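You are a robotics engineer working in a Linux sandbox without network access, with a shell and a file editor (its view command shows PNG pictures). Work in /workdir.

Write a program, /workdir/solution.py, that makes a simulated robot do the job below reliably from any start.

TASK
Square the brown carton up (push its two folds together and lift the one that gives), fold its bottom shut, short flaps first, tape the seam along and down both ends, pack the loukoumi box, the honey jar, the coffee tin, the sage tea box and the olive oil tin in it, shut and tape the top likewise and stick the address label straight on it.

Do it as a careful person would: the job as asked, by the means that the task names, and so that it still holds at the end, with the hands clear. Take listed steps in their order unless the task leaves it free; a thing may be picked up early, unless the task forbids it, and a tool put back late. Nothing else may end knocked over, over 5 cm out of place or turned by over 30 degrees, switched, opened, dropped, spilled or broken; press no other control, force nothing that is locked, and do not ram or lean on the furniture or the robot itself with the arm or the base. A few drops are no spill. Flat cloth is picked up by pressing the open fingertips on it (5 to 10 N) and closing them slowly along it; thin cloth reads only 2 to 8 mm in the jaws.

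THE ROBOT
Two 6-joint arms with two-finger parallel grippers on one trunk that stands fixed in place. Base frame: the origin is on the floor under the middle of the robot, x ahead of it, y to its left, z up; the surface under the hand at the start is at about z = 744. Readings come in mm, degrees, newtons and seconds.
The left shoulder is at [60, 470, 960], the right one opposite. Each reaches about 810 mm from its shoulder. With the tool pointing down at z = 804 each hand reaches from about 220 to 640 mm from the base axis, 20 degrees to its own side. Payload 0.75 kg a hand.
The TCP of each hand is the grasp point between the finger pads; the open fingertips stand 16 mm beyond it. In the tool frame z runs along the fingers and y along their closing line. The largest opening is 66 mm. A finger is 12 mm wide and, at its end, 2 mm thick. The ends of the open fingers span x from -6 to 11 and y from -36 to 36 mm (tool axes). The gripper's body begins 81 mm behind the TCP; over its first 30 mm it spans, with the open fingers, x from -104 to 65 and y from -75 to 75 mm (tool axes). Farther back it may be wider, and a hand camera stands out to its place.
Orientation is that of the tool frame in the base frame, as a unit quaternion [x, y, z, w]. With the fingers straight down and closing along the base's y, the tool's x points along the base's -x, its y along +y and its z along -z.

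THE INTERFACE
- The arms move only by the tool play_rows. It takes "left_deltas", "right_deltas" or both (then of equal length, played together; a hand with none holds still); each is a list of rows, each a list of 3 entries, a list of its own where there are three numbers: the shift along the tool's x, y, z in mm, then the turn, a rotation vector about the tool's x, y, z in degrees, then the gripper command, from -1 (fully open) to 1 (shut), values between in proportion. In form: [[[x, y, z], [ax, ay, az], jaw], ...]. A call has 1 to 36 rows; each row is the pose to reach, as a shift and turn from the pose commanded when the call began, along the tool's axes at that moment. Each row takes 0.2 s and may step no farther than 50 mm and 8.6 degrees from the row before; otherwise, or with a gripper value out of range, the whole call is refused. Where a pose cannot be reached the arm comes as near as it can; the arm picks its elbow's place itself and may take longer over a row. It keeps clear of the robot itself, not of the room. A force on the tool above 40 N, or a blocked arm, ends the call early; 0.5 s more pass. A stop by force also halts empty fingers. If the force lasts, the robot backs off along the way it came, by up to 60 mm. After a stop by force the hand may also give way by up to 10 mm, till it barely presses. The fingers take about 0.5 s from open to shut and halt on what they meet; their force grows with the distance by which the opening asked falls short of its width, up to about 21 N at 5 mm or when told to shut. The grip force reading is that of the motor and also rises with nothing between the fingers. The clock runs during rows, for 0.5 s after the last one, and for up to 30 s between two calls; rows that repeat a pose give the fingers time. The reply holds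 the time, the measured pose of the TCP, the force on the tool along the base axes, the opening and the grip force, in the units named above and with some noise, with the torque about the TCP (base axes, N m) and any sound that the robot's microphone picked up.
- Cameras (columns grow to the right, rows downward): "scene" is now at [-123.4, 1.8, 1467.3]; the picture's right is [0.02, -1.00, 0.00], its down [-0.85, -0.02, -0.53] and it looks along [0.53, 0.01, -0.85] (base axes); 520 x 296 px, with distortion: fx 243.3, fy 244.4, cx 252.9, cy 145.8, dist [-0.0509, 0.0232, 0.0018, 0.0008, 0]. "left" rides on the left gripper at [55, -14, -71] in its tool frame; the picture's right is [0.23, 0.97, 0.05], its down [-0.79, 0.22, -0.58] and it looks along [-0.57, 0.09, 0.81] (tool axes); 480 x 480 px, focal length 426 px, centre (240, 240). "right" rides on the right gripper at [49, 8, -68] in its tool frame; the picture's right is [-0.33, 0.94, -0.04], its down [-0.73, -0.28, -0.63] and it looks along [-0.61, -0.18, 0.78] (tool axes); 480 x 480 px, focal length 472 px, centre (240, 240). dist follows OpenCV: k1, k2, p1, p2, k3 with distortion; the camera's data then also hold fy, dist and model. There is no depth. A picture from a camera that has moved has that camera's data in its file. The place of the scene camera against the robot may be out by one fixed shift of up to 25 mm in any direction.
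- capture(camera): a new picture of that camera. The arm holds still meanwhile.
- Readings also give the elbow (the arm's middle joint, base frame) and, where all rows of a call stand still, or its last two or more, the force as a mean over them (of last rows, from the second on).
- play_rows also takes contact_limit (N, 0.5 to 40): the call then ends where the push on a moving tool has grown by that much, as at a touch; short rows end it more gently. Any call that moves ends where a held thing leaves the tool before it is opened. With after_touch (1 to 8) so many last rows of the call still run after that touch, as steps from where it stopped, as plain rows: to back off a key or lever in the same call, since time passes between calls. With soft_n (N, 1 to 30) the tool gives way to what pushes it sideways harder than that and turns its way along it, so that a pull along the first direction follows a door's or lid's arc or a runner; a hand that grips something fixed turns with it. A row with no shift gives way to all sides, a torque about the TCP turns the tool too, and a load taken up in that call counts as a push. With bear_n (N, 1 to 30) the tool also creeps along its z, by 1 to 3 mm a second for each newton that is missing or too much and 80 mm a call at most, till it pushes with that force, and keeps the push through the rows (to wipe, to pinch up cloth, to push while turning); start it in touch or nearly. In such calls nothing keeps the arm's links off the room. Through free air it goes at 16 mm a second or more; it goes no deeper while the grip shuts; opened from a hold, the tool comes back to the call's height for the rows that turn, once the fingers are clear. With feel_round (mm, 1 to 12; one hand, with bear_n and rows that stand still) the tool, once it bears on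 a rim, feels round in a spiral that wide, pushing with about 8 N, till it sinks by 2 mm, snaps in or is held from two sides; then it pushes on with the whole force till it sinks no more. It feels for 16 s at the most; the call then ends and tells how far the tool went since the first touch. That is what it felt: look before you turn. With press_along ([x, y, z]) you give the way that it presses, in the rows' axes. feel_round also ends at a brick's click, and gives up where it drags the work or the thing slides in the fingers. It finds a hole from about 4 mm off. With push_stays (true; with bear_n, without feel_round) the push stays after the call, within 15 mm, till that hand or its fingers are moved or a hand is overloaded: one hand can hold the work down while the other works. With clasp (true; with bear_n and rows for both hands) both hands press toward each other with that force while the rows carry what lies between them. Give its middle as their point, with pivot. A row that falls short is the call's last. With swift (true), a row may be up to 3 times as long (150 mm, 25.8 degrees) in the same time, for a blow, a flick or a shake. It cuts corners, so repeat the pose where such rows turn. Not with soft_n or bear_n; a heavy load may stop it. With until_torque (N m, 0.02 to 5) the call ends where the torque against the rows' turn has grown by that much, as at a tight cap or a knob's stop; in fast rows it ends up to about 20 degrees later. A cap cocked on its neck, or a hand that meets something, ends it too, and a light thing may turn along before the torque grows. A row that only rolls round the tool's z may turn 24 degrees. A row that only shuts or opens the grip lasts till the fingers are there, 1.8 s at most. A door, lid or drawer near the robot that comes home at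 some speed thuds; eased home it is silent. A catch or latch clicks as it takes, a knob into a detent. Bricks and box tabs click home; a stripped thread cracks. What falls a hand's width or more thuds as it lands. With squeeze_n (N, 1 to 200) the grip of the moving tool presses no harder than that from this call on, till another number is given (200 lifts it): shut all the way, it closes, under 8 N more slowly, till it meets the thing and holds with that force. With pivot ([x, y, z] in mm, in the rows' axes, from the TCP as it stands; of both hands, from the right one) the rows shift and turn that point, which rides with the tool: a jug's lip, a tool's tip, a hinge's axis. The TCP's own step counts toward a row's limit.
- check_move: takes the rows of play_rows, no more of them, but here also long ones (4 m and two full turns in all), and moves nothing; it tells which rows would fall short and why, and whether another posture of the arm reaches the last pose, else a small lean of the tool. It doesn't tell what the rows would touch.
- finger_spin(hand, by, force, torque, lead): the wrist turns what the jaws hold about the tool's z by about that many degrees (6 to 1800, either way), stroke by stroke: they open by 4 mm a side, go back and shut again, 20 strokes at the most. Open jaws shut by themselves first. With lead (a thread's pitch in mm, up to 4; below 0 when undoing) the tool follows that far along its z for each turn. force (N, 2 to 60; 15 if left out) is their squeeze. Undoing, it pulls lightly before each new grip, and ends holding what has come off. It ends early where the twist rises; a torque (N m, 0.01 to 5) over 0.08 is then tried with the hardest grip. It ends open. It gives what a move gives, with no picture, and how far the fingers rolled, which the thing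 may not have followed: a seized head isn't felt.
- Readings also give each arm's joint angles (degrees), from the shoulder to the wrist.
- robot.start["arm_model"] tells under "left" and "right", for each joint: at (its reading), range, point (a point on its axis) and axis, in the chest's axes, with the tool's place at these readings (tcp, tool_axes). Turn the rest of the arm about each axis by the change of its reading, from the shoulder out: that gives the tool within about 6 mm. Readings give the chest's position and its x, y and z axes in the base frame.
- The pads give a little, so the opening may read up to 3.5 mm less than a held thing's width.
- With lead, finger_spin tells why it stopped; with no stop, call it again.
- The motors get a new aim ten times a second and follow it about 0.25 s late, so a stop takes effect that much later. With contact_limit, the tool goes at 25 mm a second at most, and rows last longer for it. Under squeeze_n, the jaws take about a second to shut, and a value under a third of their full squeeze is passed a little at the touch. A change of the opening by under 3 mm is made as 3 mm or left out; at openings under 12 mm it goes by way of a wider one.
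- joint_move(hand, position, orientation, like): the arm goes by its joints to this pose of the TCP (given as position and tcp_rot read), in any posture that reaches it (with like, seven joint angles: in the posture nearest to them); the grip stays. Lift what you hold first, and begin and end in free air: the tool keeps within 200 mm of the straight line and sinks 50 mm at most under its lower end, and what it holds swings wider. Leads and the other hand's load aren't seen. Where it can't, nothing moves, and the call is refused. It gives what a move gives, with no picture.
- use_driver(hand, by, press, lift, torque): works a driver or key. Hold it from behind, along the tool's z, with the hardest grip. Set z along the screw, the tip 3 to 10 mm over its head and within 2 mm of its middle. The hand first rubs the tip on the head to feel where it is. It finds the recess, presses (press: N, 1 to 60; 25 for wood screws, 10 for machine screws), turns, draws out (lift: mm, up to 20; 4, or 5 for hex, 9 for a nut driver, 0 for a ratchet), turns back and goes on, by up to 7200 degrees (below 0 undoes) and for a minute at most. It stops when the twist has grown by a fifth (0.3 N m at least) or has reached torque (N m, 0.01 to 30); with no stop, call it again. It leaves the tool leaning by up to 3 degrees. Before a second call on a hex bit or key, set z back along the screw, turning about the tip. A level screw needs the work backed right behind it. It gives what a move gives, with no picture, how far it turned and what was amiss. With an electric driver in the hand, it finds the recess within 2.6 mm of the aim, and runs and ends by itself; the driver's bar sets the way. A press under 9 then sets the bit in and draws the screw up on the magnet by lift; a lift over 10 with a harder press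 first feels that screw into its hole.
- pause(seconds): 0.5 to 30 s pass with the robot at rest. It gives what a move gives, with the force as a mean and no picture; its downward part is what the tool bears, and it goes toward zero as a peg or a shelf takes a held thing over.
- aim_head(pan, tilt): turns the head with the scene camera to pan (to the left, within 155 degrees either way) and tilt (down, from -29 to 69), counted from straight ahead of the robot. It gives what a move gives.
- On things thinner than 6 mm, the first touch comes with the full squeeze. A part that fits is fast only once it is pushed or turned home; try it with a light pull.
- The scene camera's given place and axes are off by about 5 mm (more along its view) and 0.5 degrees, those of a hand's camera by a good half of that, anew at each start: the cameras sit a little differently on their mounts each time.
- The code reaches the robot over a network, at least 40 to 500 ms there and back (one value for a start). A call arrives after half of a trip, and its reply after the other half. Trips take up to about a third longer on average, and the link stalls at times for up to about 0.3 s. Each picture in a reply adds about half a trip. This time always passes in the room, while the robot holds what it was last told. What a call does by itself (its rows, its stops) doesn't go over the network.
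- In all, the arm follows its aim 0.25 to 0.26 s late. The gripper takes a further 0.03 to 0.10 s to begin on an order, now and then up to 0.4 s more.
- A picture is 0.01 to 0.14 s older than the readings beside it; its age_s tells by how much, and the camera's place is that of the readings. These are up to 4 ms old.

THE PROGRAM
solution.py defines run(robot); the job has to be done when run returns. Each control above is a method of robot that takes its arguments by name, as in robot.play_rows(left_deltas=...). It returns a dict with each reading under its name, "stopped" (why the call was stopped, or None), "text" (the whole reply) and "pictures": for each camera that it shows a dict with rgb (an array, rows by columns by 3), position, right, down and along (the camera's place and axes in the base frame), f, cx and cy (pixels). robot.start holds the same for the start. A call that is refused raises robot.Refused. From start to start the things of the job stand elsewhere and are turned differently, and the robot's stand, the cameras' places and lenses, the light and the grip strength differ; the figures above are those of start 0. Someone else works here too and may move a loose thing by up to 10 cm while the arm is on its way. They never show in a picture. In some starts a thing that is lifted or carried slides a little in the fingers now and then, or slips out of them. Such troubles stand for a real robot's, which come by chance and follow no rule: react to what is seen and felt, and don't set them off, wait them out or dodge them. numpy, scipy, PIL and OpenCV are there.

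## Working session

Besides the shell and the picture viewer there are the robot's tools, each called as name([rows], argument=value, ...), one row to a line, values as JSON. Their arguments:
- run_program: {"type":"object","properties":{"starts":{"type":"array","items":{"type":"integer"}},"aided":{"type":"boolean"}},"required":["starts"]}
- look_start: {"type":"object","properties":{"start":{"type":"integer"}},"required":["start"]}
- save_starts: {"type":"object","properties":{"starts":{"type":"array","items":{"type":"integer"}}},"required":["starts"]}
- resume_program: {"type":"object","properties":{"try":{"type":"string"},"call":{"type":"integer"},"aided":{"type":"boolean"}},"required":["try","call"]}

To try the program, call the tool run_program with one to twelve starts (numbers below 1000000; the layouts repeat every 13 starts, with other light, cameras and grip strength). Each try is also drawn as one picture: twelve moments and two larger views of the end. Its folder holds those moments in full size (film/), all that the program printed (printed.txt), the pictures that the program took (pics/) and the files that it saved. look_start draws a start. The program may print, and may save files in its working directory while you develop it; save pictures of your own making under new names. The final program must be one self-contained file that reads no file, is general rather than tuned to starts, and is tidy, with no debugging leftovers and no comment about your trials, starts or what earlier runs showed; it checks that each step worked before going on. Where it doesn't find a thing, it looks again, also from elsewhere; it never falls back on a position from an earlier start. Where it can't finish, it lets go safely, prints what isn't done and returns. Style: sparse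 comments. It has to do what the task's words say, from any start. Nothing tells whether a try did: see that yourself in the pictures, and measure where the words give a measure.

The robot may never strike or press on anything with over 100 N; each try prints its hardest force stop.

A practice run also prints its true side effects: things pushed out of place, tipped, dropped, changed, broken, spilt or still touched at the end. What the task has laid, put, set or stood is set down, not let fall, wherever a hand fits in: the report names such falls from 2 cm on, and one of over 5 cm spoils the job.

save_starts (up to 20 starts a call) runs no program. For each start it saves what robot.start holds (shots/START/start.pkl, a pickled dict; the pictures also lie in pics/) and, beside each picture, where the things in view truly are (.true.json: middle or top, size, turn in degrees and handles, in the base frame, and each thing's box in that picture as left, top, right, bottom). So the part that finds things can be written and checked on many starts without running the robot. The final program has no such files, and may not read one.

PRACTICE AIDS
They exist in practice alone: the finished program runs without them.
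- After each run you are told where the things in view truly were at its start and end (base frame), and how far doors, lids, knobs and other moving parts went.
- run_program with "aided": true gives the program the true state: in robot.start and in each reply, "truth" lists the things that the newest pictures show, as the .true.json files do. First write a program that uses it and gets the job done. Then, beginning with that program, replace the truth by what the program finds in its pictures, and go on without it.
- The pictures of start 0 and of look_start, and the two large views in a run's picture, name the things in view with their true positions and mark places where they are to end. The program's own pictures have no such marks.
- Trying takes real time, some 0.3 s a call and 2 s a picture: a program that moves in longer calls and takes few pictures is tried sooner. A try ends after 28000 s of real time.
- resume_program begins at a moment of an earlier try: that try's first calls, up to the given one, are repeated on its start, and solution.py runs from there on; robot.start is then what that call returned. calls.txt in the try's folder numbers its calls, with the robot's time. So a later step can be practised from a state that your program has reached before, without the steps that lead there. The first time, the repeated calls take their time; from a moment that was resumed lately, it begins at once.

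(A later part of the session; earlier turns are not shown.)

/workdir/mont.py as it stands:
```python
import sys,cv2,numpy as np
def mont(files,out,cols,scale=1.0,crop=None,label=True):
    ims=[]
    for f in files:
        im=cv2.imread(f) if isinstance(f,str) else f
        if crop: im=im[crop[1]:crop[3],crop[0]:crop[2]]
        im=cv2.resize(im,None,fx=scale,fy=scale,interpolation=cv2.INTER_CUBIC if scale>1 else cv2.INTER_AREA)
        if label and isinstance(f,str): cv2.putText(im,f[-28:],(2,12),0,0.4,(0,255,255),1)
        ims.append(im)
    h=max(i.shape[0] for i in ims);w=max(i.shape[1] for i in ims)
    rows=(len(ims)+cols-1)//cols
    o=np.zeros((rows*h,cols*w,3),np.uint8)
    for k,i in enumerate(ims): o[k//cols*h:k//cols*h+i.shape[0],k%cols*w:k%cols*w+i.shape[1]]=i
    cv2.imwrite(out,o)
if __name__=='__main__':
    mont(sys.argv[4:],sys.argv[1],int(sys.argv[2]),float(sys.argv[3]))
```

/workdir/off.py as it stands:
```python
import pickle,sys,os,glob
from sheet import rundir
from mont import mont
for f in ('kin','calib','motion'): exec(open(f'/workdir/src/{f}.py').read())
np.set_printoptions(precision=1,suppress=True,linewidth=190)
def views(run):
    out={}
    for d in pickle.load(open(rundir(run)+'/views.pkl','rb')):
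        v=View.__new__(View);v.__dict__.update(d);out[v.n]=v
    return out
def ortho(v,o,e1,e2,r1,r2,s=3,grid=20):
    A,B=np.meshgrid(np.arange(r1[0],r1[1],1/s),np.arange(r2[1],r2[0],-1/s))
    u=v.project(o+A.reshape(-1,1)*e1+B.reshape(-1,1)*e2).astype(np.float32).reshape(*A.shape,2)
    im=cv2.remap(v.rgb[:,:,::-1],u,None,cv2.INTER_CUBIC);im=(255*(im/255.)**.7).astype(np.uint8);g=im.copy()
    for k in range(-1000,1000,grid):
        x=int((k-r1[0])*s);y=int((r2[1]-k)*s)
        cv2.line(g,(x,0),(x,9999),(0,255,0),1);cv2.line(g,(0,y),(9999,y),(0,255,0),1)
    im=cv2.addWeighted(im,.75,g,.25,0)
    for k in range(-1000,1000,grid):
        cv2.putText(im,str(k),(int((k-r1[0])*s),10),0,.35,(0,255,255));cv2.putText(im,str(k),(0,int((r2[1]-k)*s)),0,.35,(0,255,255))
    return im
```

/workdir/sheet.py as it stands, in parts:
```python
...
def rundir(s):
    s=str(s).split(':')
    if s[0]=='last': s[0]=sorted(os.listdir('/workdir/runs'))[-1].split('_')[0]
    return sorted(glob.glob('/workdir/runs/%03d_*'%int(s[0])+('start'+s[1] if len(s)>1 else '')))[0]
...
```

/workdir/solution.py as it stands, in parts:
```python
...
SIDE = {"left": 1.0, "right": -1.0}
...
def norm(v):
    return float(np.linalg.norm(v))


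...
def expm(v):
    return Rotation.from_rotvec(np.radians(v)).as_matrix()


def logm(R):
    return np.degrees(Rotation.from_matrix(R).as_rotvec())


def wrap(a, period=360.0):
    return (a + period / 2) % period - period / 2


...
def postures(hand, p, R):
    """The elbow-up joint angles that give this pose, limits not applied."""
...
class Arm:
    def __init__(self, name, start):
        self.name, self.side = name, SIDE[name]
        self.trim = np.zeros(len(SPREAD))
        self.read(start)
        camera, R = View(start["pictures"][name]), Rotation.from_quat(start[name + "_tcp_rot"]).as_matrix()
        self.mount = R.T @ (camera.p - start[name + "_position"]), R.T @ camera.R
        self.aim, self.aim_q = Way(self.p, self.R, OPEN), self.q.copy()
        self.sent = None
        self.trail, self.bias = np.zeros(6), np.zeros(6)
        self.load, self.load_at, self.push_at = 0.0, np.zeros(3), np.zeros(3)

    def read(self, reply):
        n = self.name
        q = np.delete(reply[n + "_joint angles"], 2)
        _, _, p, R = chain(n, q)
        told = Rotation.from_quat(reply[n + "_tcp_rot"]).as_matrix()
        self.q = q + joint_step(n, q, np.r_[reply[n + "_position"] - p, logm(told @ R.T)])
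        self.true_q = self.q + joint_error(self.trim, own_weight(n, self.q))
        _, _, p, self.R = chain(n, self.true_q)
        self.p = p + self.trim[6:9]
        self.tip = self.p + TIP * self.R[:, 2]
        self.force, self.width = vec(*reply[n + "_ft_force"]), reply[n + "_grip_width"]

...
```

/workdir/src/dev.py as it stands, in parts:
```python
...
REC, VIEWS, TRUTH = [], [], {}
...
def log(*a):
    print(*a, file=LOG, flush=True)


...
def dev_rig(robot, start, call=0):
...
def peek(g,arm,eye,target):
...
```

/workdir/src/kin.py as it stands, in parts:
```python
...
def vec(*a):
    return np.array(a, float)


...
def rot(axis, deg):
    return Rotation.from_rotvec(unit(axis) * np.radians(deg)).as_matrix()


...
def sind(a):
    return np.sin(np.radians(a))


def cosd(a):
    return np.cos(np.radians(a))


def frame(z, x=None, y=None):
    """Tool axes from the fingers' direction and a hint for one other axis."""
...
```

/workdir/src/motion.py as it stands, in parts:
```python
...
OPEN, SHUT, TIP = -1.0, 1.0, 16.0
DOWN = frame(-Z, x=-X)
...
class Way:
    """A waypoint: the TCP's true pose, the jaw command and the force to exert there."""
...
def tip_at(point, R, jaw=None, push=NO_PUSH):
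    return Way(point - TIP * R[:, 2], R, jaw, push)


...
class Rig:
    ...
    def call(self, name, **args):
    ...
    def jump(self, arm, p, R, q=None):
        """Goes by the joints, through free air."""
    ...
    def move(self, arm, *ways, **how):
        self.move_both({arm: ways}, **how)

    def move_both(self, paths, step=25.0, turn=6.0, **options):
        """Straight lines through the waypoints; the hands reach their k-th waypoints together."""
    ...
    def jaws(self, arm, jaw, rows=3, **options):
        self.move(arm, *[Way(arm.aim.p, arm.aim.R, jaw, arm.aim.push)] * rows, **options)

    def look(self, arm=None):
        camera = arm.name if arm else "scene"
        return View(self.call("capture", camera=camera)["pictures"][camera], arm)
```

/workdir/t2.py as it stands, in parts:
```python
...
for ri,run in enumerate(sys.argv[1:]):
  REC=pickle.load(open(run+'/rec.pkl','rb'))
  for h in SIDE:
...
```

View /workdir/v/a.png

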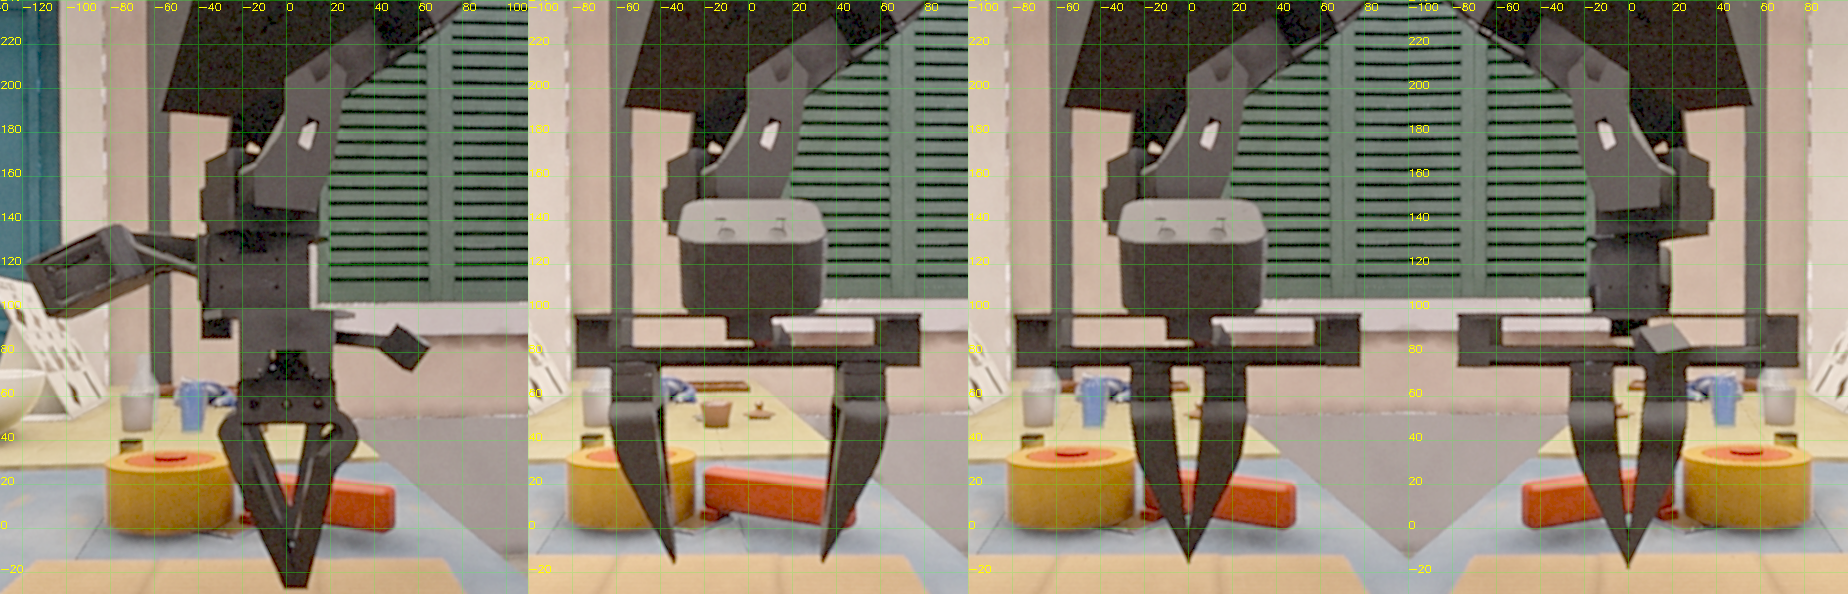

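```bash
cd /workdir; cat >> src/dev.py <<'E'
def gun_in_hand(R):
    t=TRUTH['red tape gun'];c,h=vec(*t['centre']),vec(*t['handles'][0])
    log('  gun centre in tool',R.R.T@(c-R.p),'handle',R.R.T@(h-R.p),t.get('size'),t.get('foot_top_z'))
E
cat > e4.py <<'E'
def main(robot):
    g=dev_rig(robot,1);L,R=g.arms;T=g.table
    g.move_both({L:[Way(vec(330,300,1050),DOWN,OPEN)],R:[Way(vec(380,-400,1050),DOWN,OPEN)]})
    g.call('aim_head',pan=-8,tilt=48)
    u=vec(cosd(-33),sind(-33),0);v=np.cross(Z,u);c=vec(481,-536,T)
    h=c-82*u-16.5*v+27*Z
    RR=frame(u*sind(35)-Z*cosd(35),y=v)
    peek(g,L,vec(400,20,900),vec(400,-400,850))
    g.jump(R,tip_at(h+100*Z,RR).p,RR)
    g.move(R,tip_at(h,RR),step=12);g.jaws(R,SHUT,5);g.look();gun_in_hand(R)
    for z in (60,120,180,230,270):
        k=35*max(0,1-z/200)
        R.load=2+2.5*z/270
        g.move(R,tip_at(h+z*Z+z*.3*u,frame(u*sind(k)-Z*cosd(k),y=v)),step=8);g.look(L);gun_in_hand(R)
    g.look(R)
    g.move(R,tip_at(vec(450,-180,T+290),DOWN),step=12);g.look(L);gun_in_hand(R);g.look(R);g.look()
E
./mk e4.py
```

```text
(no output)
```

run_program(starts=[1], aided=true)

```text
start 1: the program ran to its end; ended at 38 s after 25 calls; force stops 0; side effects: parcel gun is still touched; picture: runs/017_start1/film.png
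truly, at the start (base frame, mm): brown carton middle [457.0, -129.0, 734.0], turned -91.0 degrees; loukoumi box middle [330.0, 147.0, 750.0], turned -108.0 degrees; brown carton inside top [412.0, -129.0, 816.0], turned -91.0 degrees; honey jar middle [419.0, 130.0, 764.0], turned -179.0 degrees; coffee tin middle [550.0, 115.0, 766.0], turned -69.0 degrees; sage tea box middle [400.0, 317.0, 768.0], turned -157.0 degrees; olive oil tin middle [270.0, 275.0, 766.0], turned 2.0 degrees; address label middle [519.0, 220.0, 808.0], turned -86.0 degrees; brown carton left bottom flap middle [370.0, -88.0, 741.0], turned to 0.0 degrees (shut 90.0, open 0.0); brown carton front bottom flap middle [365.0, -128.0, 734.0], turned to 0.0 degrees (shut 90.0, open 0.0); label feeder middle [545.0, 222.0, 770.0], turned -86.0 degrees; brown carton left wall middle [458.0, -89.0, 741.0], turned to 2.0 degrees (shut 90.0, open 0.0); brown carton back bottom flap middle [363.0, -288.0, 744.0], turned to 0.0 degrees (shut 90.0, open 0.0); brown carton back wall middle [454.0, -289.0, 744.0], turned to 178.0 degrees (shut 90.0, open 0.0); brown carton left top flap middle [545.0, -91.0, 741.0], turned to 0.0 degrees (shut 90.0, open 0.0); brown carton front top flap middle [548.0, -131.0, 734.0], turned to 0.0 degrees (shut 90.0, open 0.0)
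truly, at the end (base frame, mm): loukoumi box middle [330.0, 147.0, 750.0], turned -108.0 degrees; brown carton inside top [412.0, -129.0, 816.0], turned -91.0 degrees; honey jar middle [419.0, 130.0, 764.0], turned -179.0 degrees; coffee tin middle [550.0, 115.0, 766.0], turned -69.0 degrees; sage tea box middle [400.0, 317.0, 768.0], turned -157.0 degrees; olive oil tin middle [270.0, 275.0, 766.0], turned 2.0 degrees; address label middle [519.0, 220.0, 808.0], turned -86.0 degrees; red tape gun middle [498.0, -164.0, 965.0], turned 0.0 degrees; brown carton left bottom flap middle [370.0, -88.0, 741.0], turned to 0.0 degrees (shut 90.0, open 0.0); brown carton left wall middle [458.0, -89.0, 741.0], turned to 2.0 degrees (shut 90.0, open 0.0); brown carton front bottom flap middle [365.0, -128.0, 734.0], turned to 0.0 degrees (shut 90.0, open 0.0); brown carton left top flap middle [545.0, -91.0, 741.0], turned to 0.0 degrees (shut 90.0, open 0.0); brown carton front top flap middle [548.0, -131.0, 734.0], turned to 0.0 degrees (shut 90.0, open 0.0); brown carton back bottom flap middle [363.0, -288.0, 744.0], turned to 0.0 degrees (shut 90.0, open 0.0); brown carton back wall middle [454.0, -289.0, 744.0], turned to 178.0 degrees (shut 90.0, open 0.0); brown carton back top flap middle [545.0, -291.0, 744.0], turned to 0.0 degrees (shut 90.0, open 0.0)
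truly, parts that move: brown carton left bottom flap turns from 90 (shut) to 0 (open) degrees: 0 at the start, 0 to 0 on the way, 0 at the end; brown carton front bottom flap turns from 90 (shut) to 0 (open) degrees: 0 at the start, 0 to 0 on the way, 0 at the end; brown carton left wall turns from 90 (shut) to 0 (open) degrees: 2 at the start, 2 to 2 on the way, 2 at the end; brown carton back bottom flap turns from 90 (shut) to 0 (open) degrees: 0 at the start, 0 to 0 on the way, 0 at the end; brown carton back wall turns from 90 (shut) to 0 (open) degrees: 178 at the start, 178 to 178 on the way, 178 at the end; brown carton left top flap turns from 90 (shut) to 0 (open) degrees: 0 at the start, 0 to 0 on the way, 0 at the end; brown carton front top flap turns from 90 (shut) to 0 (open) degrees: 0 at the start, 0 to 0 on the way, 0 at the end; brown carton back top flap turns from 90 (shut) to 0 (open) degrees: 0 at the start, 0 to 0 on the way, 0 at the end
```

```bash
cd /workdir; ./lg | grep -v " l p" | sed 's/\[carton.*lw=2//'; python3 sheet.py last lrs 1 999 5 0.7
```

```text
2 r p [273 -81 1067] e [-0.1 -0.2 0 ] [-0.1 0.1 0 ] q [61 19 63 -0 99 61] F [3 5 1] w 66.0
3 r p [379 -401 1050] e [-0.6 -1.1 0.2] [-0.1 -0.2 0 ] q [14 -6 99 -4 87 15] F [5 1 4] w 66.0
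6 pic left 
7 r p [394 -500 871] e [-1.1 0.2 -1.1] [0.1 0.3 -0.2] q [9 -3 141 -64 26 96] F [2 1 3] w 66.0
8 r p [395 -501 773] e [-0.8 -1.3 0.5] [-0.2 0.1 0.1] q [9 19 144 -119 25 155] F [-5 -1 5] w 66.0
9 r p [396 -502 772] e [0.1 -1.6 0.1] [-0.3 -0.3 0 ] q [9 19 144 -120 25 156] F [-2 0 1] w 21.6
10 pic scene  [gun [482, -536, 762] y-33 t0]
 gun centre in tool [-68.3 18.3 61 ] handle [8.3 1.4 6.6] [307.0, 125.0, 58.0] [732.0, 791.0]
11 r p [412 -512 833] e [-1.2 -0.2 -0.6] [-0.5 0.1 0.6] q [2 7 134 -43 22 70] F [0 0 -12] w 21.6
12 pic left  [gun [494, -542, 799] y-32 t15]
 gun centre in tool [-64 18.7 66.5] handle [8.2 1.1 6.1] [307.0, 125.0, 58.0] [730.0, 868.0]
13 r p [429 -522 895] e [-1.4 0.3 0.3] [0.3 0.1 0.3] q [-3 4 119 -13 45 37] F [-0 0 -10] w 21.6
14 pic left  [gun [500, -546, 837] y-32 t33]
 gun centre in tool [-56.8 18.4 73.5] handle [7.3 0.2 5.2] [307.0, 125.0, 58.0] [729.0, 946.0]
15 r p [447 -533 955] e [-0.4 0.6 -0.5] [0.2 -0.1 0.4] q [-7 7 101 -5 68 27] F [-10 1 -6] w 21.6
16 pic left  [gun [503, -548, 880] y-32 t48]
 gun centre in tool [-50.2 17.6 77.7] handle [8 0.4 4 ] [307.0, 125.0, 58.0] [747.0, 1014.0]
17 r p [460 -542 1005] e [-1.6 0.5 -0.1] [0.1 -0.2 -0.1] q [-9 9 88 -3 82 25] F [-10 2 -7] w 21.6
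18 pic left  [gun [512, -555, 928] y-32 t51]
 gun centre in tool [-50.8 17.7 77.1] handle [7.8 -0 3.9] [307.0, 125.0, 58.0] [790.0, 1067.0]
19 r p [470 -548 1047] e [-1.5 1.2 1.5] [0.2 -0.1 0.4] q [-9 11 78 -3 91 24] F [-12 3 -8] w 21.6
20 pic left  [gun [522, -561, 969] y-32 t52]
 gun centre in tool [-51 17 77.6] handle [7.8 -0.2 4.5] [307.0, 125.0, 58.0] [831.0, 1108.0]
21 pic right  [gun [522, -561, 969] y-32 t52]
22 r p [448 -180 1041] e [-2.2 -0.2 2.9] [0.3 -0.1 -0.3] q [38 26 56 -3 97 40] F [-13 -10 -11] w 21.6
23 pic left bbf=0 btf=0 bw=178 fbf=0 [in [412, -129, 816] y-91] lbf=0 ltf=0 lw=2 [gun [498, -164, 965] y0 t52]
 gun centre in tool [-50 16 76.1] handle [7.8 -1.9 2.9] [307.0, 125.0, 58.0] [826.0, 1103.0]
24 pic right bbf=0 btf=0 bw=178 fbf=0 ftf=0 [in [412, -129, 816] y-91] lbf=0 ltf=0 lw=2 [gun [498, -164, 965] y0 t52]
25 pic scene bbf=0 btf=0 bw=178 fbf=0 ftf=0 [in [412, -129, 816] y-91] lbf=0 ltf=0 lw=2 [gun [498, -164, 965] y0 t52]
11
```

View /workdir/v/a.png

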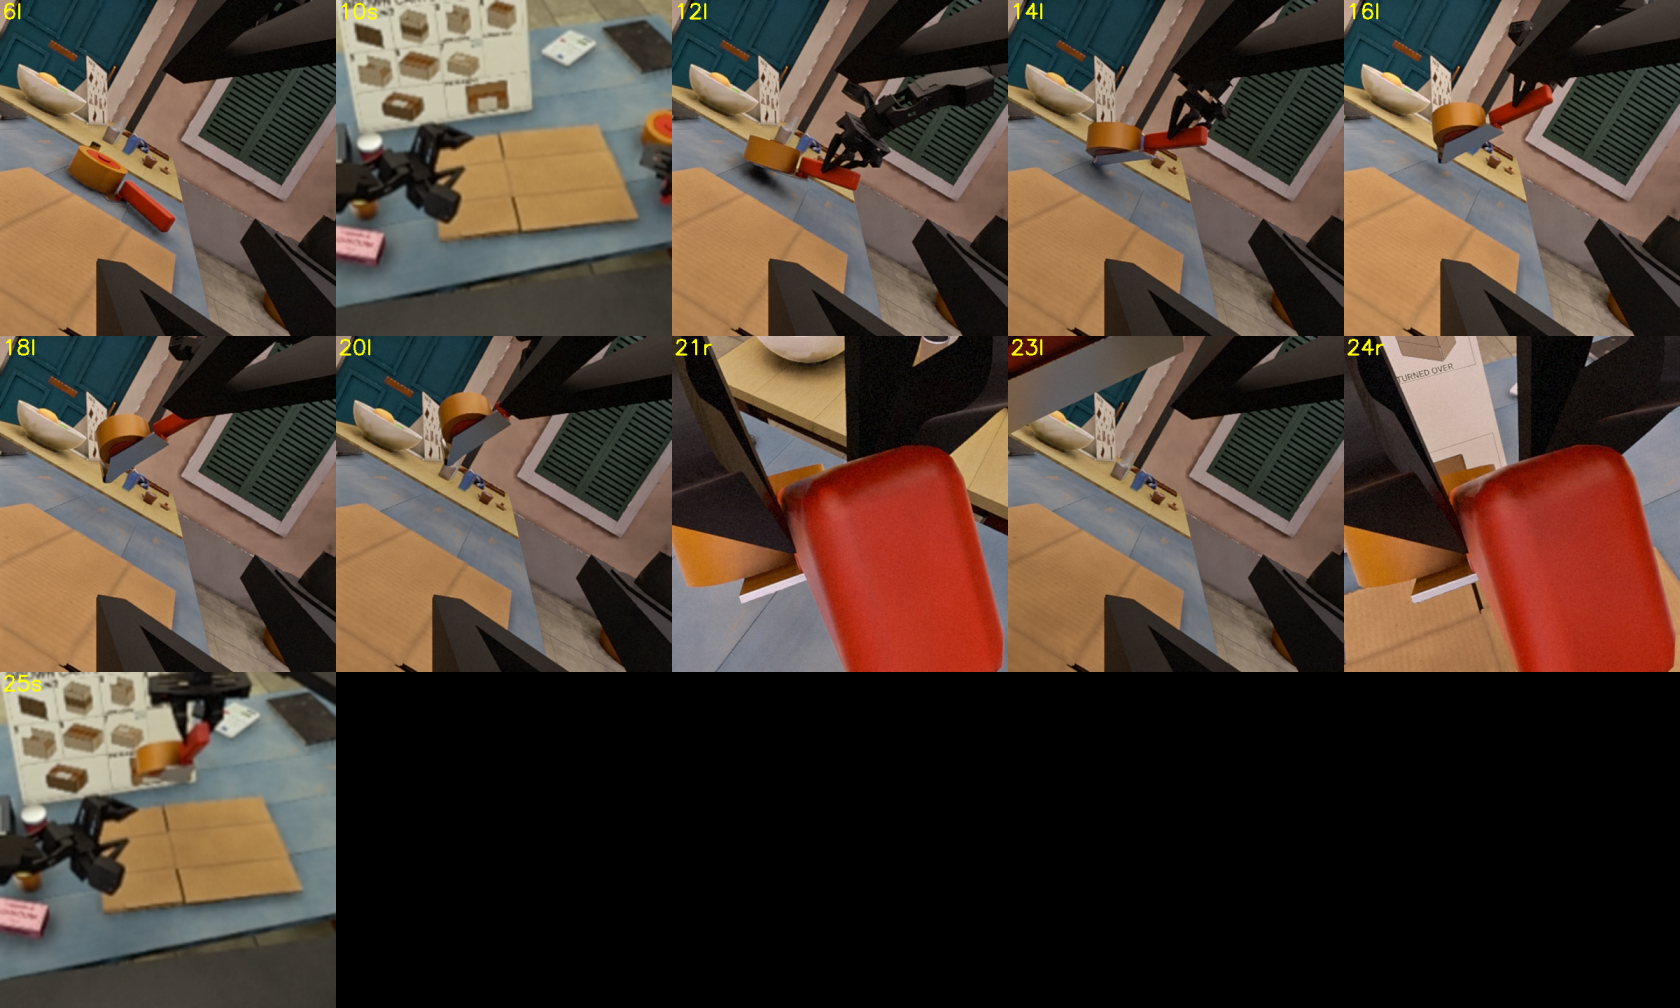

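```bash
cd /workdir; cat > e5.py <<'E'
def main(robot):
    g=dev_rig(robot,1,22);L,R=g.arms;T=g.table
    u=vec(-.616,0,.788);G=np.column_stack([u,Y,np.cross(u,Y)]);rol=vec(-50,16,76.1)+140*u-51*Y
    R.load=3.5;R.load_at=vec(-65,16,96);R.push_at=rol
    def W(p,d,f=0,go=Y):
        w=np.cross(-Z,-go);M=rot(w,-d)@np.column_stack([-Z,-go,w]);RR=M@G.T
        return Way(p-RR@rol,RR,push=-f*Z)
    g.move(R,Way(vec(430,-300,1080),DOWN),Way(vec(430,-300,1080),rot(Z,-90)@DOWN),Way(vec(430,-300,1080),rot(Z,-175)@DOWN))
    def at(y,z): return vec(457,y,T+26+z)
    g.move(R,W(at(-380,60),-30));peek(g,L,vec(330,-20,880),at(-300,30));gun_in_hand(R)
    g.move(R,W(at(-380,0),-30),W(at(-380,-3),-30,5),step=5);g.look(L);gun_in_hand(R)
    g.move(R,W(at(-300,-3),-30,5),step=5);g.look(L);gun_in_hand(R)
    g.move(R,W(at(-300,0),-30),W(at(-260,30),-30),step=5);g.look(L);gun_in_hand(R)
    g.move(R,W(at(-220,0),-30),W(at(-220,-3),-30,5),step=5);g.look(L);gun_in_hand(R)
    for d in (0,20,35):
        g.move(R,W(at(-220,-3),d,5),step=10,turn=3);g.look(L);gun_in_hand(R)
    g.move(R,W(at(-220,40),35),step=5);g.look(L);g.look();g.look(R)
E
./mk e5.py
```

```text
(no output)
```

resume_program(try="017_start1", call=22, aided=true)

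```text
start 1: the program ran to its end; ended at 38 s after 1 calls; force stops 0; side effects: parcel gun is still touched; picture: runs/018_start1/film.png
truly, at the start (base frame, mm): brown carton middle [457.0, -129.0, 734.0], turned -91.0 degrees; loukoumi box middle [330.0, 147.0, 750.0], turned -108.0 degrees; brown carton inside top [412.0, -129.0, 816.0], turned -91.0 degrees; honey jar middle [419.0, 130.0, 764.0], turned -179.0 degrees; coffee tin middle [550.0, 115.0, 766.0], turned -69.0 degrees; sage tea box middle [400.0, 317.0, 768.0], turned -157.0 degrees; olive oil tin middle [270.0, 275.0, 766.0], turned 2.0 degrees; address label middle [519.0, 220.0, 808.0], turned -86.0 degrees; brown carton left bottom flap middle [370.0, -88.0, 741.0], turned to 0.0 degrees (shut 90.0, open 0.0); brown carton front bottom flap middle [365.0, -128.0, 734.0], turned to 0.0 degrees (shut 90.0, open 0.0); label feeder middle [545.0, 222.0, 770.0], turned -86.0 degrees; brown carton left wall middle [458.0, -89.0, 741.0], turned to 2.0 degrees (shut 90.0, open 0.0); brown carton back bottom flap middle [363.0, -288.0, 744.0], turned to 0.0 degrees (shut 90.0, open 0.0); brown carton back wall middle [454.0, -289.0, 744.0], turned to 178.0 degrees (shut 90.0, open 0.0); brown carton left top flap middle [545.0, -91.0, 741.0], turned to 0.0 degrees (shut 90.0, open 0.0); brown carton front top flap middle [548.0, -131.0, 734.0], turned to 0.0 degrees (shut 90.0, open 0.0)
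truly, at the end (base frame, mm): brown carton middle [457.0, -129.0, 734.0], turned -91.0 degrees; loukoumi box middle [330.0, 147.0, 750.0], turned -108.0 degrees; brown carton inside top [412.0, -129.0, 816.0], turned -91.0 degrees; honey jar middle [419.0, 130.0, 764.0], turned -179.0 degrees; coffee tin middle [550.0, 115.0, 766.0], turned -69.0 degrees; sage tea box middle [400.0, 317.0, 768.0], turned -157.0 degrees; olive oil tin middle [270.0, 275.0, 766.0], turned 2.0 degrees; address label middle [519.0, 220.0, 808.0], turned -86.0 degrees; red tape gun middle [498.0, -164.0, 964.0], turned 0.0 degrees; brown carton left bottom flap middle [370.0, -88.0, 741.0], turned to 0.0 degrees (shut 90.0, open 0.0); brown carton left wall middle [458.0, -89.0, 741.0], turned to 2.0 degrees (shut 90.0, open 0.0); brown carton front bottom flap middle [365.0, -128.0, 734.0], turned to 0.0 degrees (shut 90.0, open 0.0); brown carton left top flap middle [545.0, -91.0, 741.0], turned to 0.0 degrees (shut 90.0, open 0.0); brown carton front top flap middle [548.0, -131.0, 734.0], turned to 0.0 degrees (shut 90.0, open 0.0); brown carton back bottom flap middle [363.0, -288.0, 744.0], turned to 0.0 degrees (shut 90.0, open 0.0); brown carton back wall middle [454.0, -289.0, 744.0], turned to 178.0 degrees (shut 90.0, open 0.0)
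truly, parts that move: brown carton left bottom flap turns from 90 (shut) to 0 (open) degrees: 0 at the start, 0 to 0 on the way, 0 at the end; brown carton front bottom flap turns from 90 (shut) to 0 (open) degrees: 0 at the start, 0 to 0 on the way, 0 at the end; brown carton left wall turns from 90 (shut) to 0 (open) degrees: 2 at the start, 2 to 2 on the way, 2 at the end; brown carton back bottom flap turns from 90 (shut) to 0 (open) degrees: 0 at the start, 0 to 0 on the way, 0 at the end; brown carton back wall turns from 90 (shut) to 0 (open) degrees: 178 at the start, 178 to 178 on the way, 178 at the end; brown carton left top flap turns from 90 (shut) to 0 (open) degrees: 0 at the start, 0 to 0 on the way, 0 at the end; brown carton front top flap turns from 90 (shut) to 0 (open) degrees: 0 at the start, 0 to 0 on the way, 0 at the end; brown carton back top flap turns from 90 (shut) to 0 (open) degrees: 0 at the start, 0 to 0 on the way, 0 at the end
```

```bash
cd /workdir; ./lg | grep -v " l p" | sed 's/bbf.*lw=2//'; python3 sheet.py last lrs 1 999 5 0.7
```

```text
23 r p [448 -180 1040] e [0.3 0.2 -1.4] [-0.2 0.2 0 ] q [38 27 55 -3 98 39] F [13 11 2] w 21.6
Traceback (most recent call last):
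<run_path>.Trouble: out of the right hand's reach
Traceback (most recent call last):
  File "/workdir/sheet.py", line 25, in <module>
    mont(ims,a[5] or '/workdir/v/a.png',int(a[3] or 5),float(a[4] or 0.6)); print(len(ims))
    ~~~~^^^^^^^^^^^^^^^^^^^^^^^^^^^^^^^^^^^^^^^^^^^^^^^^^^^^^^^^^^^^^^^^^^
  File "/workdir/mont.py", line 10, in mont
    h=max(i.shape[0] for i in ims);w=max(i.shape[1] for i in ims)
ValueError: max() iterable argument is empty
```

View /workdir/v/a.png

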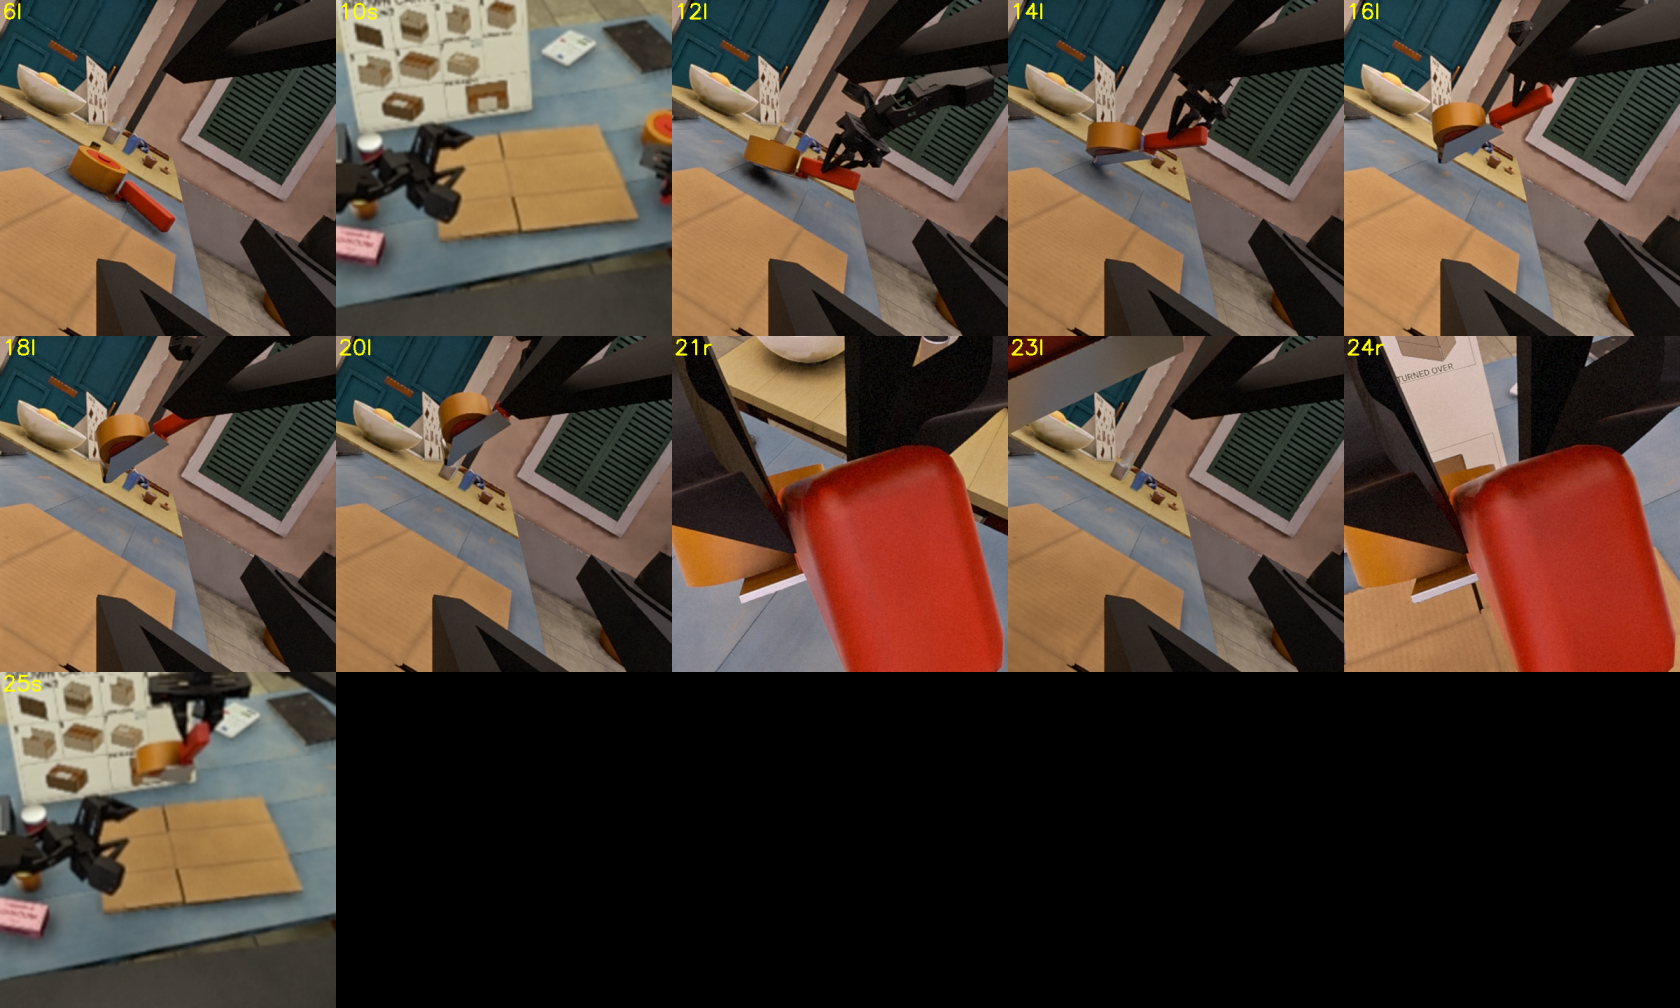

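```bash
cd /workdir; sed -i 's|  mont(ims,a\[5\]|  ims=ims or [np.zeros((20,20,3),np.uint8)]\n  mont(ims,a[5]|' sheet.py
cat > dry.py <<'E'
"""dry.py START | RUN[:start] CALL : kinematic dry run of solution.py"""
import sys,os,pickle,json,glob,runpy,copy
from off import *
if len(sys.argv)>2:
    d=rundir(sys.argv[1]);st=int(d.split('start')[1]);rec=[r for r in pickle.load(open(d+'/rec.pkl','rb')) if r['n']<=int(sys.argv[2])][-1]['r']
    tr={}
    for v in views(sys.argv[1]).values():
        if v.n<=int(sys.argv[2])+3: tr.update(v.truth)
else: st=int(sys.argv[1]);rec={};tr={}
S=pickle.load(open(f'/workdir/shots/{st}/start.pkl','rb'));S.update(rec)
TR={}
for f in glob.glob(f'/workdir/shots/{st}/pics/*.true.json'):
    d=json.load(open(f))
    for t in (d if isinstance(d,list) else d['things']): TR[t['name']]=t
TR.update(tr);S['truth']=list(TR.values())
class Fake:
    class Refused(Exception): pass
    def __init__(s):
        s.start=S;s.s={k:v for k,v in S.items() if k not in('pictures','truth')};s.s['text']='';s.s['stopped']=None;s.t=0
    def put(s,h,p,R,near=None):
        near=np.delete(near or s.s[h+'_joint angles'],2)
        q=sorted(postures(h,p,R),key=lambda q:np.abs(wrap(q-near)).sum())[0]
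        s.s[h+'_joint angles']=np.insert(q,2,0).tolist();s.s[h+'_position']=p.tolist();s.s[h+'_tcp_rot']=Rotation.from_matrix(R).as_quat().tolist()
    def joint_move(s,hand,position,orientation,like):
        s.put(hand,vec(*position),Rotation.from_quat(orientation).as_matrix(),like);return dict(s.s)
    def play_rows(s,**k):
        for h in SIDE:
            p,R=vec(*s.s[h+'_position']),Rotation.from_quat(s.s[h+'_tcp_rot']).as_matrix();pd,pr=np.zeros(3),np.eye(3)
            for d,r,j in k.get(h+'_deltas',[]):
                if norm(d-pd)>50 or norm(logm(pr.T@expm(r)))>8.6: raise s.Refused('row too long')
                pd,pr=vec(*d),expm(r);s.put(h,p+R@pd,R@pr);s.s[h+'_grip_width']=33*(1-j)
        return dict(s.s)
    def capture(s,camera): return dict(pictures=S['pictures'],truth=S['truth'])
    def aim_head(s,**k): return dict(s.s)
    pause=aim_head
os.makedirs('/tmp/dry',exist_ok=True);os.chdir('/tmp/dry')
runpy.run_path('/workdir/solution.py')['run'](Fake())
L=open('log.txt').read()
if 'Traceback' in L or 'Error' in L or 'Trouble' in L: print(L[-1100:]);sys.exit(1)
print('dry ok')
E
sed -i 's/rot(Z,-90)@DOWN/rot(Z,90)@DOWN/; s/rot(Z,-175)/rot(Z,175)/' e5.py; ./mk e5.py; python3 dry.py 17 22
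```

```text
5.0, 58.0] [826.0, 1103.0]
37   !! ['']
37 r p [ 449. -256.  993.] e [-0.8 -1.4  7.6] [ 0.5 -0.8  0.3] q [  40.    0.  111.  -39.   42. -117.] F [-13. -10. -11.] w 0.0
38 pic left  [carton [457, -129, 734] y-91 t0] bbf=0 btf=0 bw=178 fbf=0 ftf=0 [in [412, -129, 816] y-91] lbf=0 ltf=0 lw=2 [gun [498, -164, 965] y0 t52]
  gun centre in tool [ 20.6 -91.9  53.9] handle [ 21.1 -74.8 -39.5] [307.0, 125.0, 58.0] [826.0, 1103.0]
39   !! ['']
39 r p [ 449. -333.  966.] e [-0.5 -1.3  5.7] [-0.2 -1.1  0.3] q [  19.   -8.  128.    9.   17. -164.] F [-13. -10. -11.] w 0.0
40 pic left  [carton [457, -129, 734] y-91 t0] bbf=0 btf=0 bw=178 fbf=0 ftf=0 [in [412, -129, 816] y-91] lbf=0 ltf=0 lw=2 [gun [498, -164, 965] y0 t52]
  gun centre in tool [   3.1 -158.3   77. ] handle [   5.1 -166.8  -17.6] [307.0, 125.0, 58.0] [826.0, 1103.0]
Traceback (most recent call last):
<run_path>.Trouble: out of the right hand's reach
```

```bash
cd /workdir; sed -i "s/s.s\['text'\]=''/s.s['text']='time'/; s/L\[-1100:\]/L[-700:]/" dry.py; sed -i 's/go=Y)/go=vec(.64,.768,0))/; s/return vec(457,y,T+26+z)/return vec(400,-380,T+26+z)+(y+380)*vec(.64,.768,0)/' e5.py; ./mk e5.py; python3 dry.py 17 22
```

```text
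[307.0, 125.0, 58.0] [826.0, 1103.0]
31 r p [ 501. -247.  980.] e [1.1 1.5 7.8] [ 0.4 -0.9  0.1] q [  44.   40.   56.  -47.  103. -108.] F [-13. -10. -11.] w 0.0
32 pic left  [carton [457, -129, 734] y-91 t0] bbf=0 btf=0 bw=178 fbf=0 ftf=0 [in [412, -129, 816] y-91] lbf=0 ltf=0 lw=2 [gun [498, -164, 965] y0 t52]
  gun centre in tool [-33.1 -61.2 -47.6] handle [-34.6  18.9 -98.6] [307.0, 125.0, 58.0] [826.0, 1103.0]
Traceback (most recent call last):
<run_path>.Trouble: out of the right hand's reach
```

```bash
cd /workdir; sed -i 's/vec(400,-380,T+26+z)/vec(345,-390,T+26+z)/; s/vec(330,-20,880)/vec(450,-40,860)/' e5.py; sed -i "s/print(L\[-700:\])/print(L[L.find('Traceback')-120:])/" dry.py; ./mk e5.py; python3 dry.py 17 22
```

```text
dry ok
```

resume_program(try="017_start1", call=22, aided=true)

```text
start 1: the program ran to its end; ended at 79 s after 24 calls; force stops 0; side effects: parcel gun is still touched; picture: runs/019_start1/film.png
truly, at the start (base frame, mm): brown carton middle [457.0, -129.0, 734.0], turned -91.0 degrees; loukoumi box middle [330.0, 147.0, 750.0], turned -108.0 degrees; brown carton inside top [412.0, -129.0, 816.0], turned -91.0 degrees; honey jar middle [419.0, 130.0, 764.0], turned -179.0 degrees; coffee tin middle [550.0, 115.0, 766.0], turned -69.0 degrees; sage tea box middle [400.0, 317.0, 768.0], turned -157.0 degrees; olive oil tin middle [270.0, 275.0, 766.0], turned 2.0 degrees; address label middle [519.0, 220.0, 808.0], turned -86.0 degrees; brown carton left bottom flap middle [370.0, -88.0, 741.0], turned to 0.0 degrees (shut 90.0, open 0.0); brown carton front bottom flap middle [365.0, -128.0, 734.0], turned to 0.0 degrees (shut 90.0, open 0.0); label feeder middle [545.0, 222.0, 770.0], turned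 -86.0 degrees; brown carton left wall middle [458.0, -89.0, 741.0], turned to 2.0 degrees (shut 90.0, open 0.0); brown carton back bottom flap middle [363.0, -288.0, 744.0], turned to 0.0 degrees (shut 90.0, open 0.0); brown carton back wall middle [454.0, -289.0, 744.0], turned to 178.0 degrees (shut 90.0, open 0.0); brown carton left top flap middle [545.0, -91.0, 741.0], turned to 0.0 degrees (shut 90.0, open 0.0); brown carton front top flap middle [548.0, -131.0, 734.0], turned to 0.0 degrees (shut 90.0, open 0.0)
truly, at the end (base frame, mm): loukoumi box middle [330.0, 147.0, 750.0], turned -108.0 degrees; brown carton inside top [412.0, -129.0, 816.0], turned -91.0 degrees; honey jar middle [419.0, 130.0, 764.0], turned -179.0 degrees; coffee tin middle [550.0, 115.0, 766.0], turned -69.0 degrees; sage tea box middle [400.0, 317.0, 768.0], turned -157.0 degrees; olive oil tin middle [270.0, 275.0, 766.0], turned 2.0 degrees; address label middle [519.0, 220.0, 808.0], turned -86.0 degrees; brown carton left wall middle [458.0, -89.0, 741.0], turned to 2.0 degrees (shut 90.0, open 0.0); red tape gun middle [373.0, -364.0, 883.0], turned 52.0 degrees; brown carton left bottom flap middle [370.0, -88.0, 741.0], turned to 0.0 degrees (shut 90.0, open 0.0); brown carton front bottom flap middle [366.0, -128.0, 734.0], turned to -0.0 degrees (shut 90.0, open 0.0); brown carton left top flap middle [545.0, -91.0, 741.0], turned to 0.0 degrees (shut 90.0, open 0.0); brown carton back wall middle [454.0, -289.0, 744.0], turned to 178.0 degrees (shut 90.0, open 0.0); brown carton back bottom flap middle [363.0, -288.0, 743.0], turned to 0.4 degrees (shut 90.0, open 0.0); brown carton back top flap middle [545.0, -291.0, 744.0], turned to 0.0 degrees (shut 90.0, open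 0.0); brown carton right wall middle [453.0, -330.0, 737.0], turned to 2.0 degrees (shut 90.0, open 0.0)
truly, parts that move: brown carton left bottom flap turns from 90 (shut) to 0 (open) degrees: 0 at the start, 0 to 0 on the way, 0 at the end; brown carton front bottom flap turns from 90 (shut) to 0 (open) degrees: 0 at the start, 0 to 0 on the way, -0 at the end; brown carton left wall turns from 90 (shut) to 0 (open) degrees: 2 at the start, 2 to 2 on the way, 2 at the end; brown carton back bottom flap turns from 90 (shut) to 0 (open) degrees: 0 at the start, 0 to 0.4 on the way, 0.4 at the end; brown carton back wall turns from 90 (shut) to 0 (open) degrees: 178 at the start, 178 to 178 on the way, 178 at the end; brown carton left top flap turns from 90 (shut) to 0 (open) degrees: 0 at the start, 0 to 0 on the way, 0 at the end; brown carton front top flap turns from 90 (shut) to 0 (open) degrees: 0 at the start, 0 to 0 on the way, 0 at the end; brown carton back top flap turns from 90 (shut) to 0 (open) degrees: 0 at the start, 0 to 0 on the way, 0 at the end
```

```bash
cd /workdir; ./lg | grep -v " l p" | sed 's/bbf.*lw=2//'; python3 sheet.py last lrs 1 999 5 0.7
```

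```text
23 r p [448 -180 1040] e [0.3 0.2 -1.4] [-0.2 0.2 0 ] q [38 27 55 -3 98 39] F [13 11 2] w 21.6
24 r p [428 -303 1079] e [-1.7 -3 -1 ] [-0.4 0.4 -0.3] q [26 10 74 -4 97 -119] F [11 5 -0] w 21.6
25 r p [428 -303 1079] e [-2 -2.9 -1.1] [-0.3 0.3 -0.4] q [26 9 74 -4 97 -148] F [8 3 -5] w 21.6
26 r p [392 -320 1036] e [-1.5 -0.2 0.4] [0 -0.2 -0.5] q [46 12 91 -45 100 -101] F [1 0 -1] w 21.6
28 pic left  [gun [364, -375, 967] y-130 t90]
 gun centre in tool [-44.7 18 78.8] handle [13.9 1.3 5.8] [307.0, 125.0, 58.0] [803.0, 1131.0]
29 r p [392 -319 970] e [-1.3 0.5 -2.8] [0.3 -0.3 -0.5] q [46 16 99 -44 91 -94] F [0 1 3] w 21.6
30 pic left  [gun [364, -374, 900] y-131 t90]
 gun centre in tool [-44.7 17.9 79.4] handle [13.5 0.9 6.2] [307.0, 125.0, 58.0] [736.0, 1065.0]
31 r p [444 -259 971] e [-0.8 -0.5 -1.6] [0.4 0.5 -0 ] q [47 30 75 -44 99 -100] F [-8 -10 -3] w 21.6
32 pic left  [gun [416, -313, 902] y-131 t89]
 gun centre in tool [-44.1 17.3 78.8] handle [14 1 5.3] [307.0, 125.0, 58.0] [738.0, 1067.0]
33 r p [470 -228 1007] e [-1 -0.8 2 ] [0.4 -0.6 -0.5] q [47 37 56 -46 108 -107] F [-11 -12 -7] w 21.6
34 pic left  [gun [442, -282, 939] y-130 t90]
 gun centre in tool [-43.9 17.7 77.9] handle [14.2 1.3 4 ] [307.0, 125.0, 58.0] [774.0, 1104.0]
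35 r p [496 -197 972] e [-0.6 -0.1 -0.8] [-0.3 0.6 0.4] q [48 51 37 -47 112 -112] F [3 4 5] w 21.6
36 pic left  [gun [467, -253, 904] y-130 t89]
 gun centre in tool [-44.2 18.4 78.8] handle [13.6 1.3 5 ] [307.0, 125.0, 58.0] [740.0, 1069.0]
37 r p [420 -291 988] e [1.1 -2.2 1.8] [-0.1 -0.4 -0.6] q [46 6 104 -45 71 -78] F [5 6 4] w 21.6
38 pic left  [gun [419, -314, 898] y156 t90]
 gun centre in tool [-45 18.3 78.6] handle [13.9 0.4 5.4] [307.0, 125.0, 58.0] [745.0, 1052.0]
39 r p [370 -350 960] e [0 -1.5 -0.4] [0.8 -0.2 -1.4] q [43 -14 135 -56 46 -54] F [4 5 1] w 21.6
40 pic left  [gun [391, -344, 870] y52 t89]
 gun centre in tool [-45.6 14.8 78.7] handle [13.2 -1.5 6.3] [307.0, 125.0, 58.0] [704.0, 1036.0]
41 r p [338 -387 922] e [-0.3 -1.2 -2.1] [1 0.1 -1.2] q [38 -22 156 -86 30 -17] F [4 5 0] w 21.6
42 pic left  [gun [374, -363, 840] y52 t89]
 gun centre in tool [-46.4 13.8 79 ] handle [13.1 -1.6 6.7] [307.0, 125.0, 58.0] [679.0, 1001.0]
43 r p [338 -386 966] e [-0.9 -0.2 -1.5] [-0.6 0.3 0.5] q [38 -30 151 -66 34 -43] F [2 0 -11] w 21.6
44 pic left  [gun [373, -364, 882] y52 t90]
45 pic scene  [gun [373, -364, 883] y52 t90]
46 pic right  rw=2 [gun [373, -364, 883] y52 t90]
11
```

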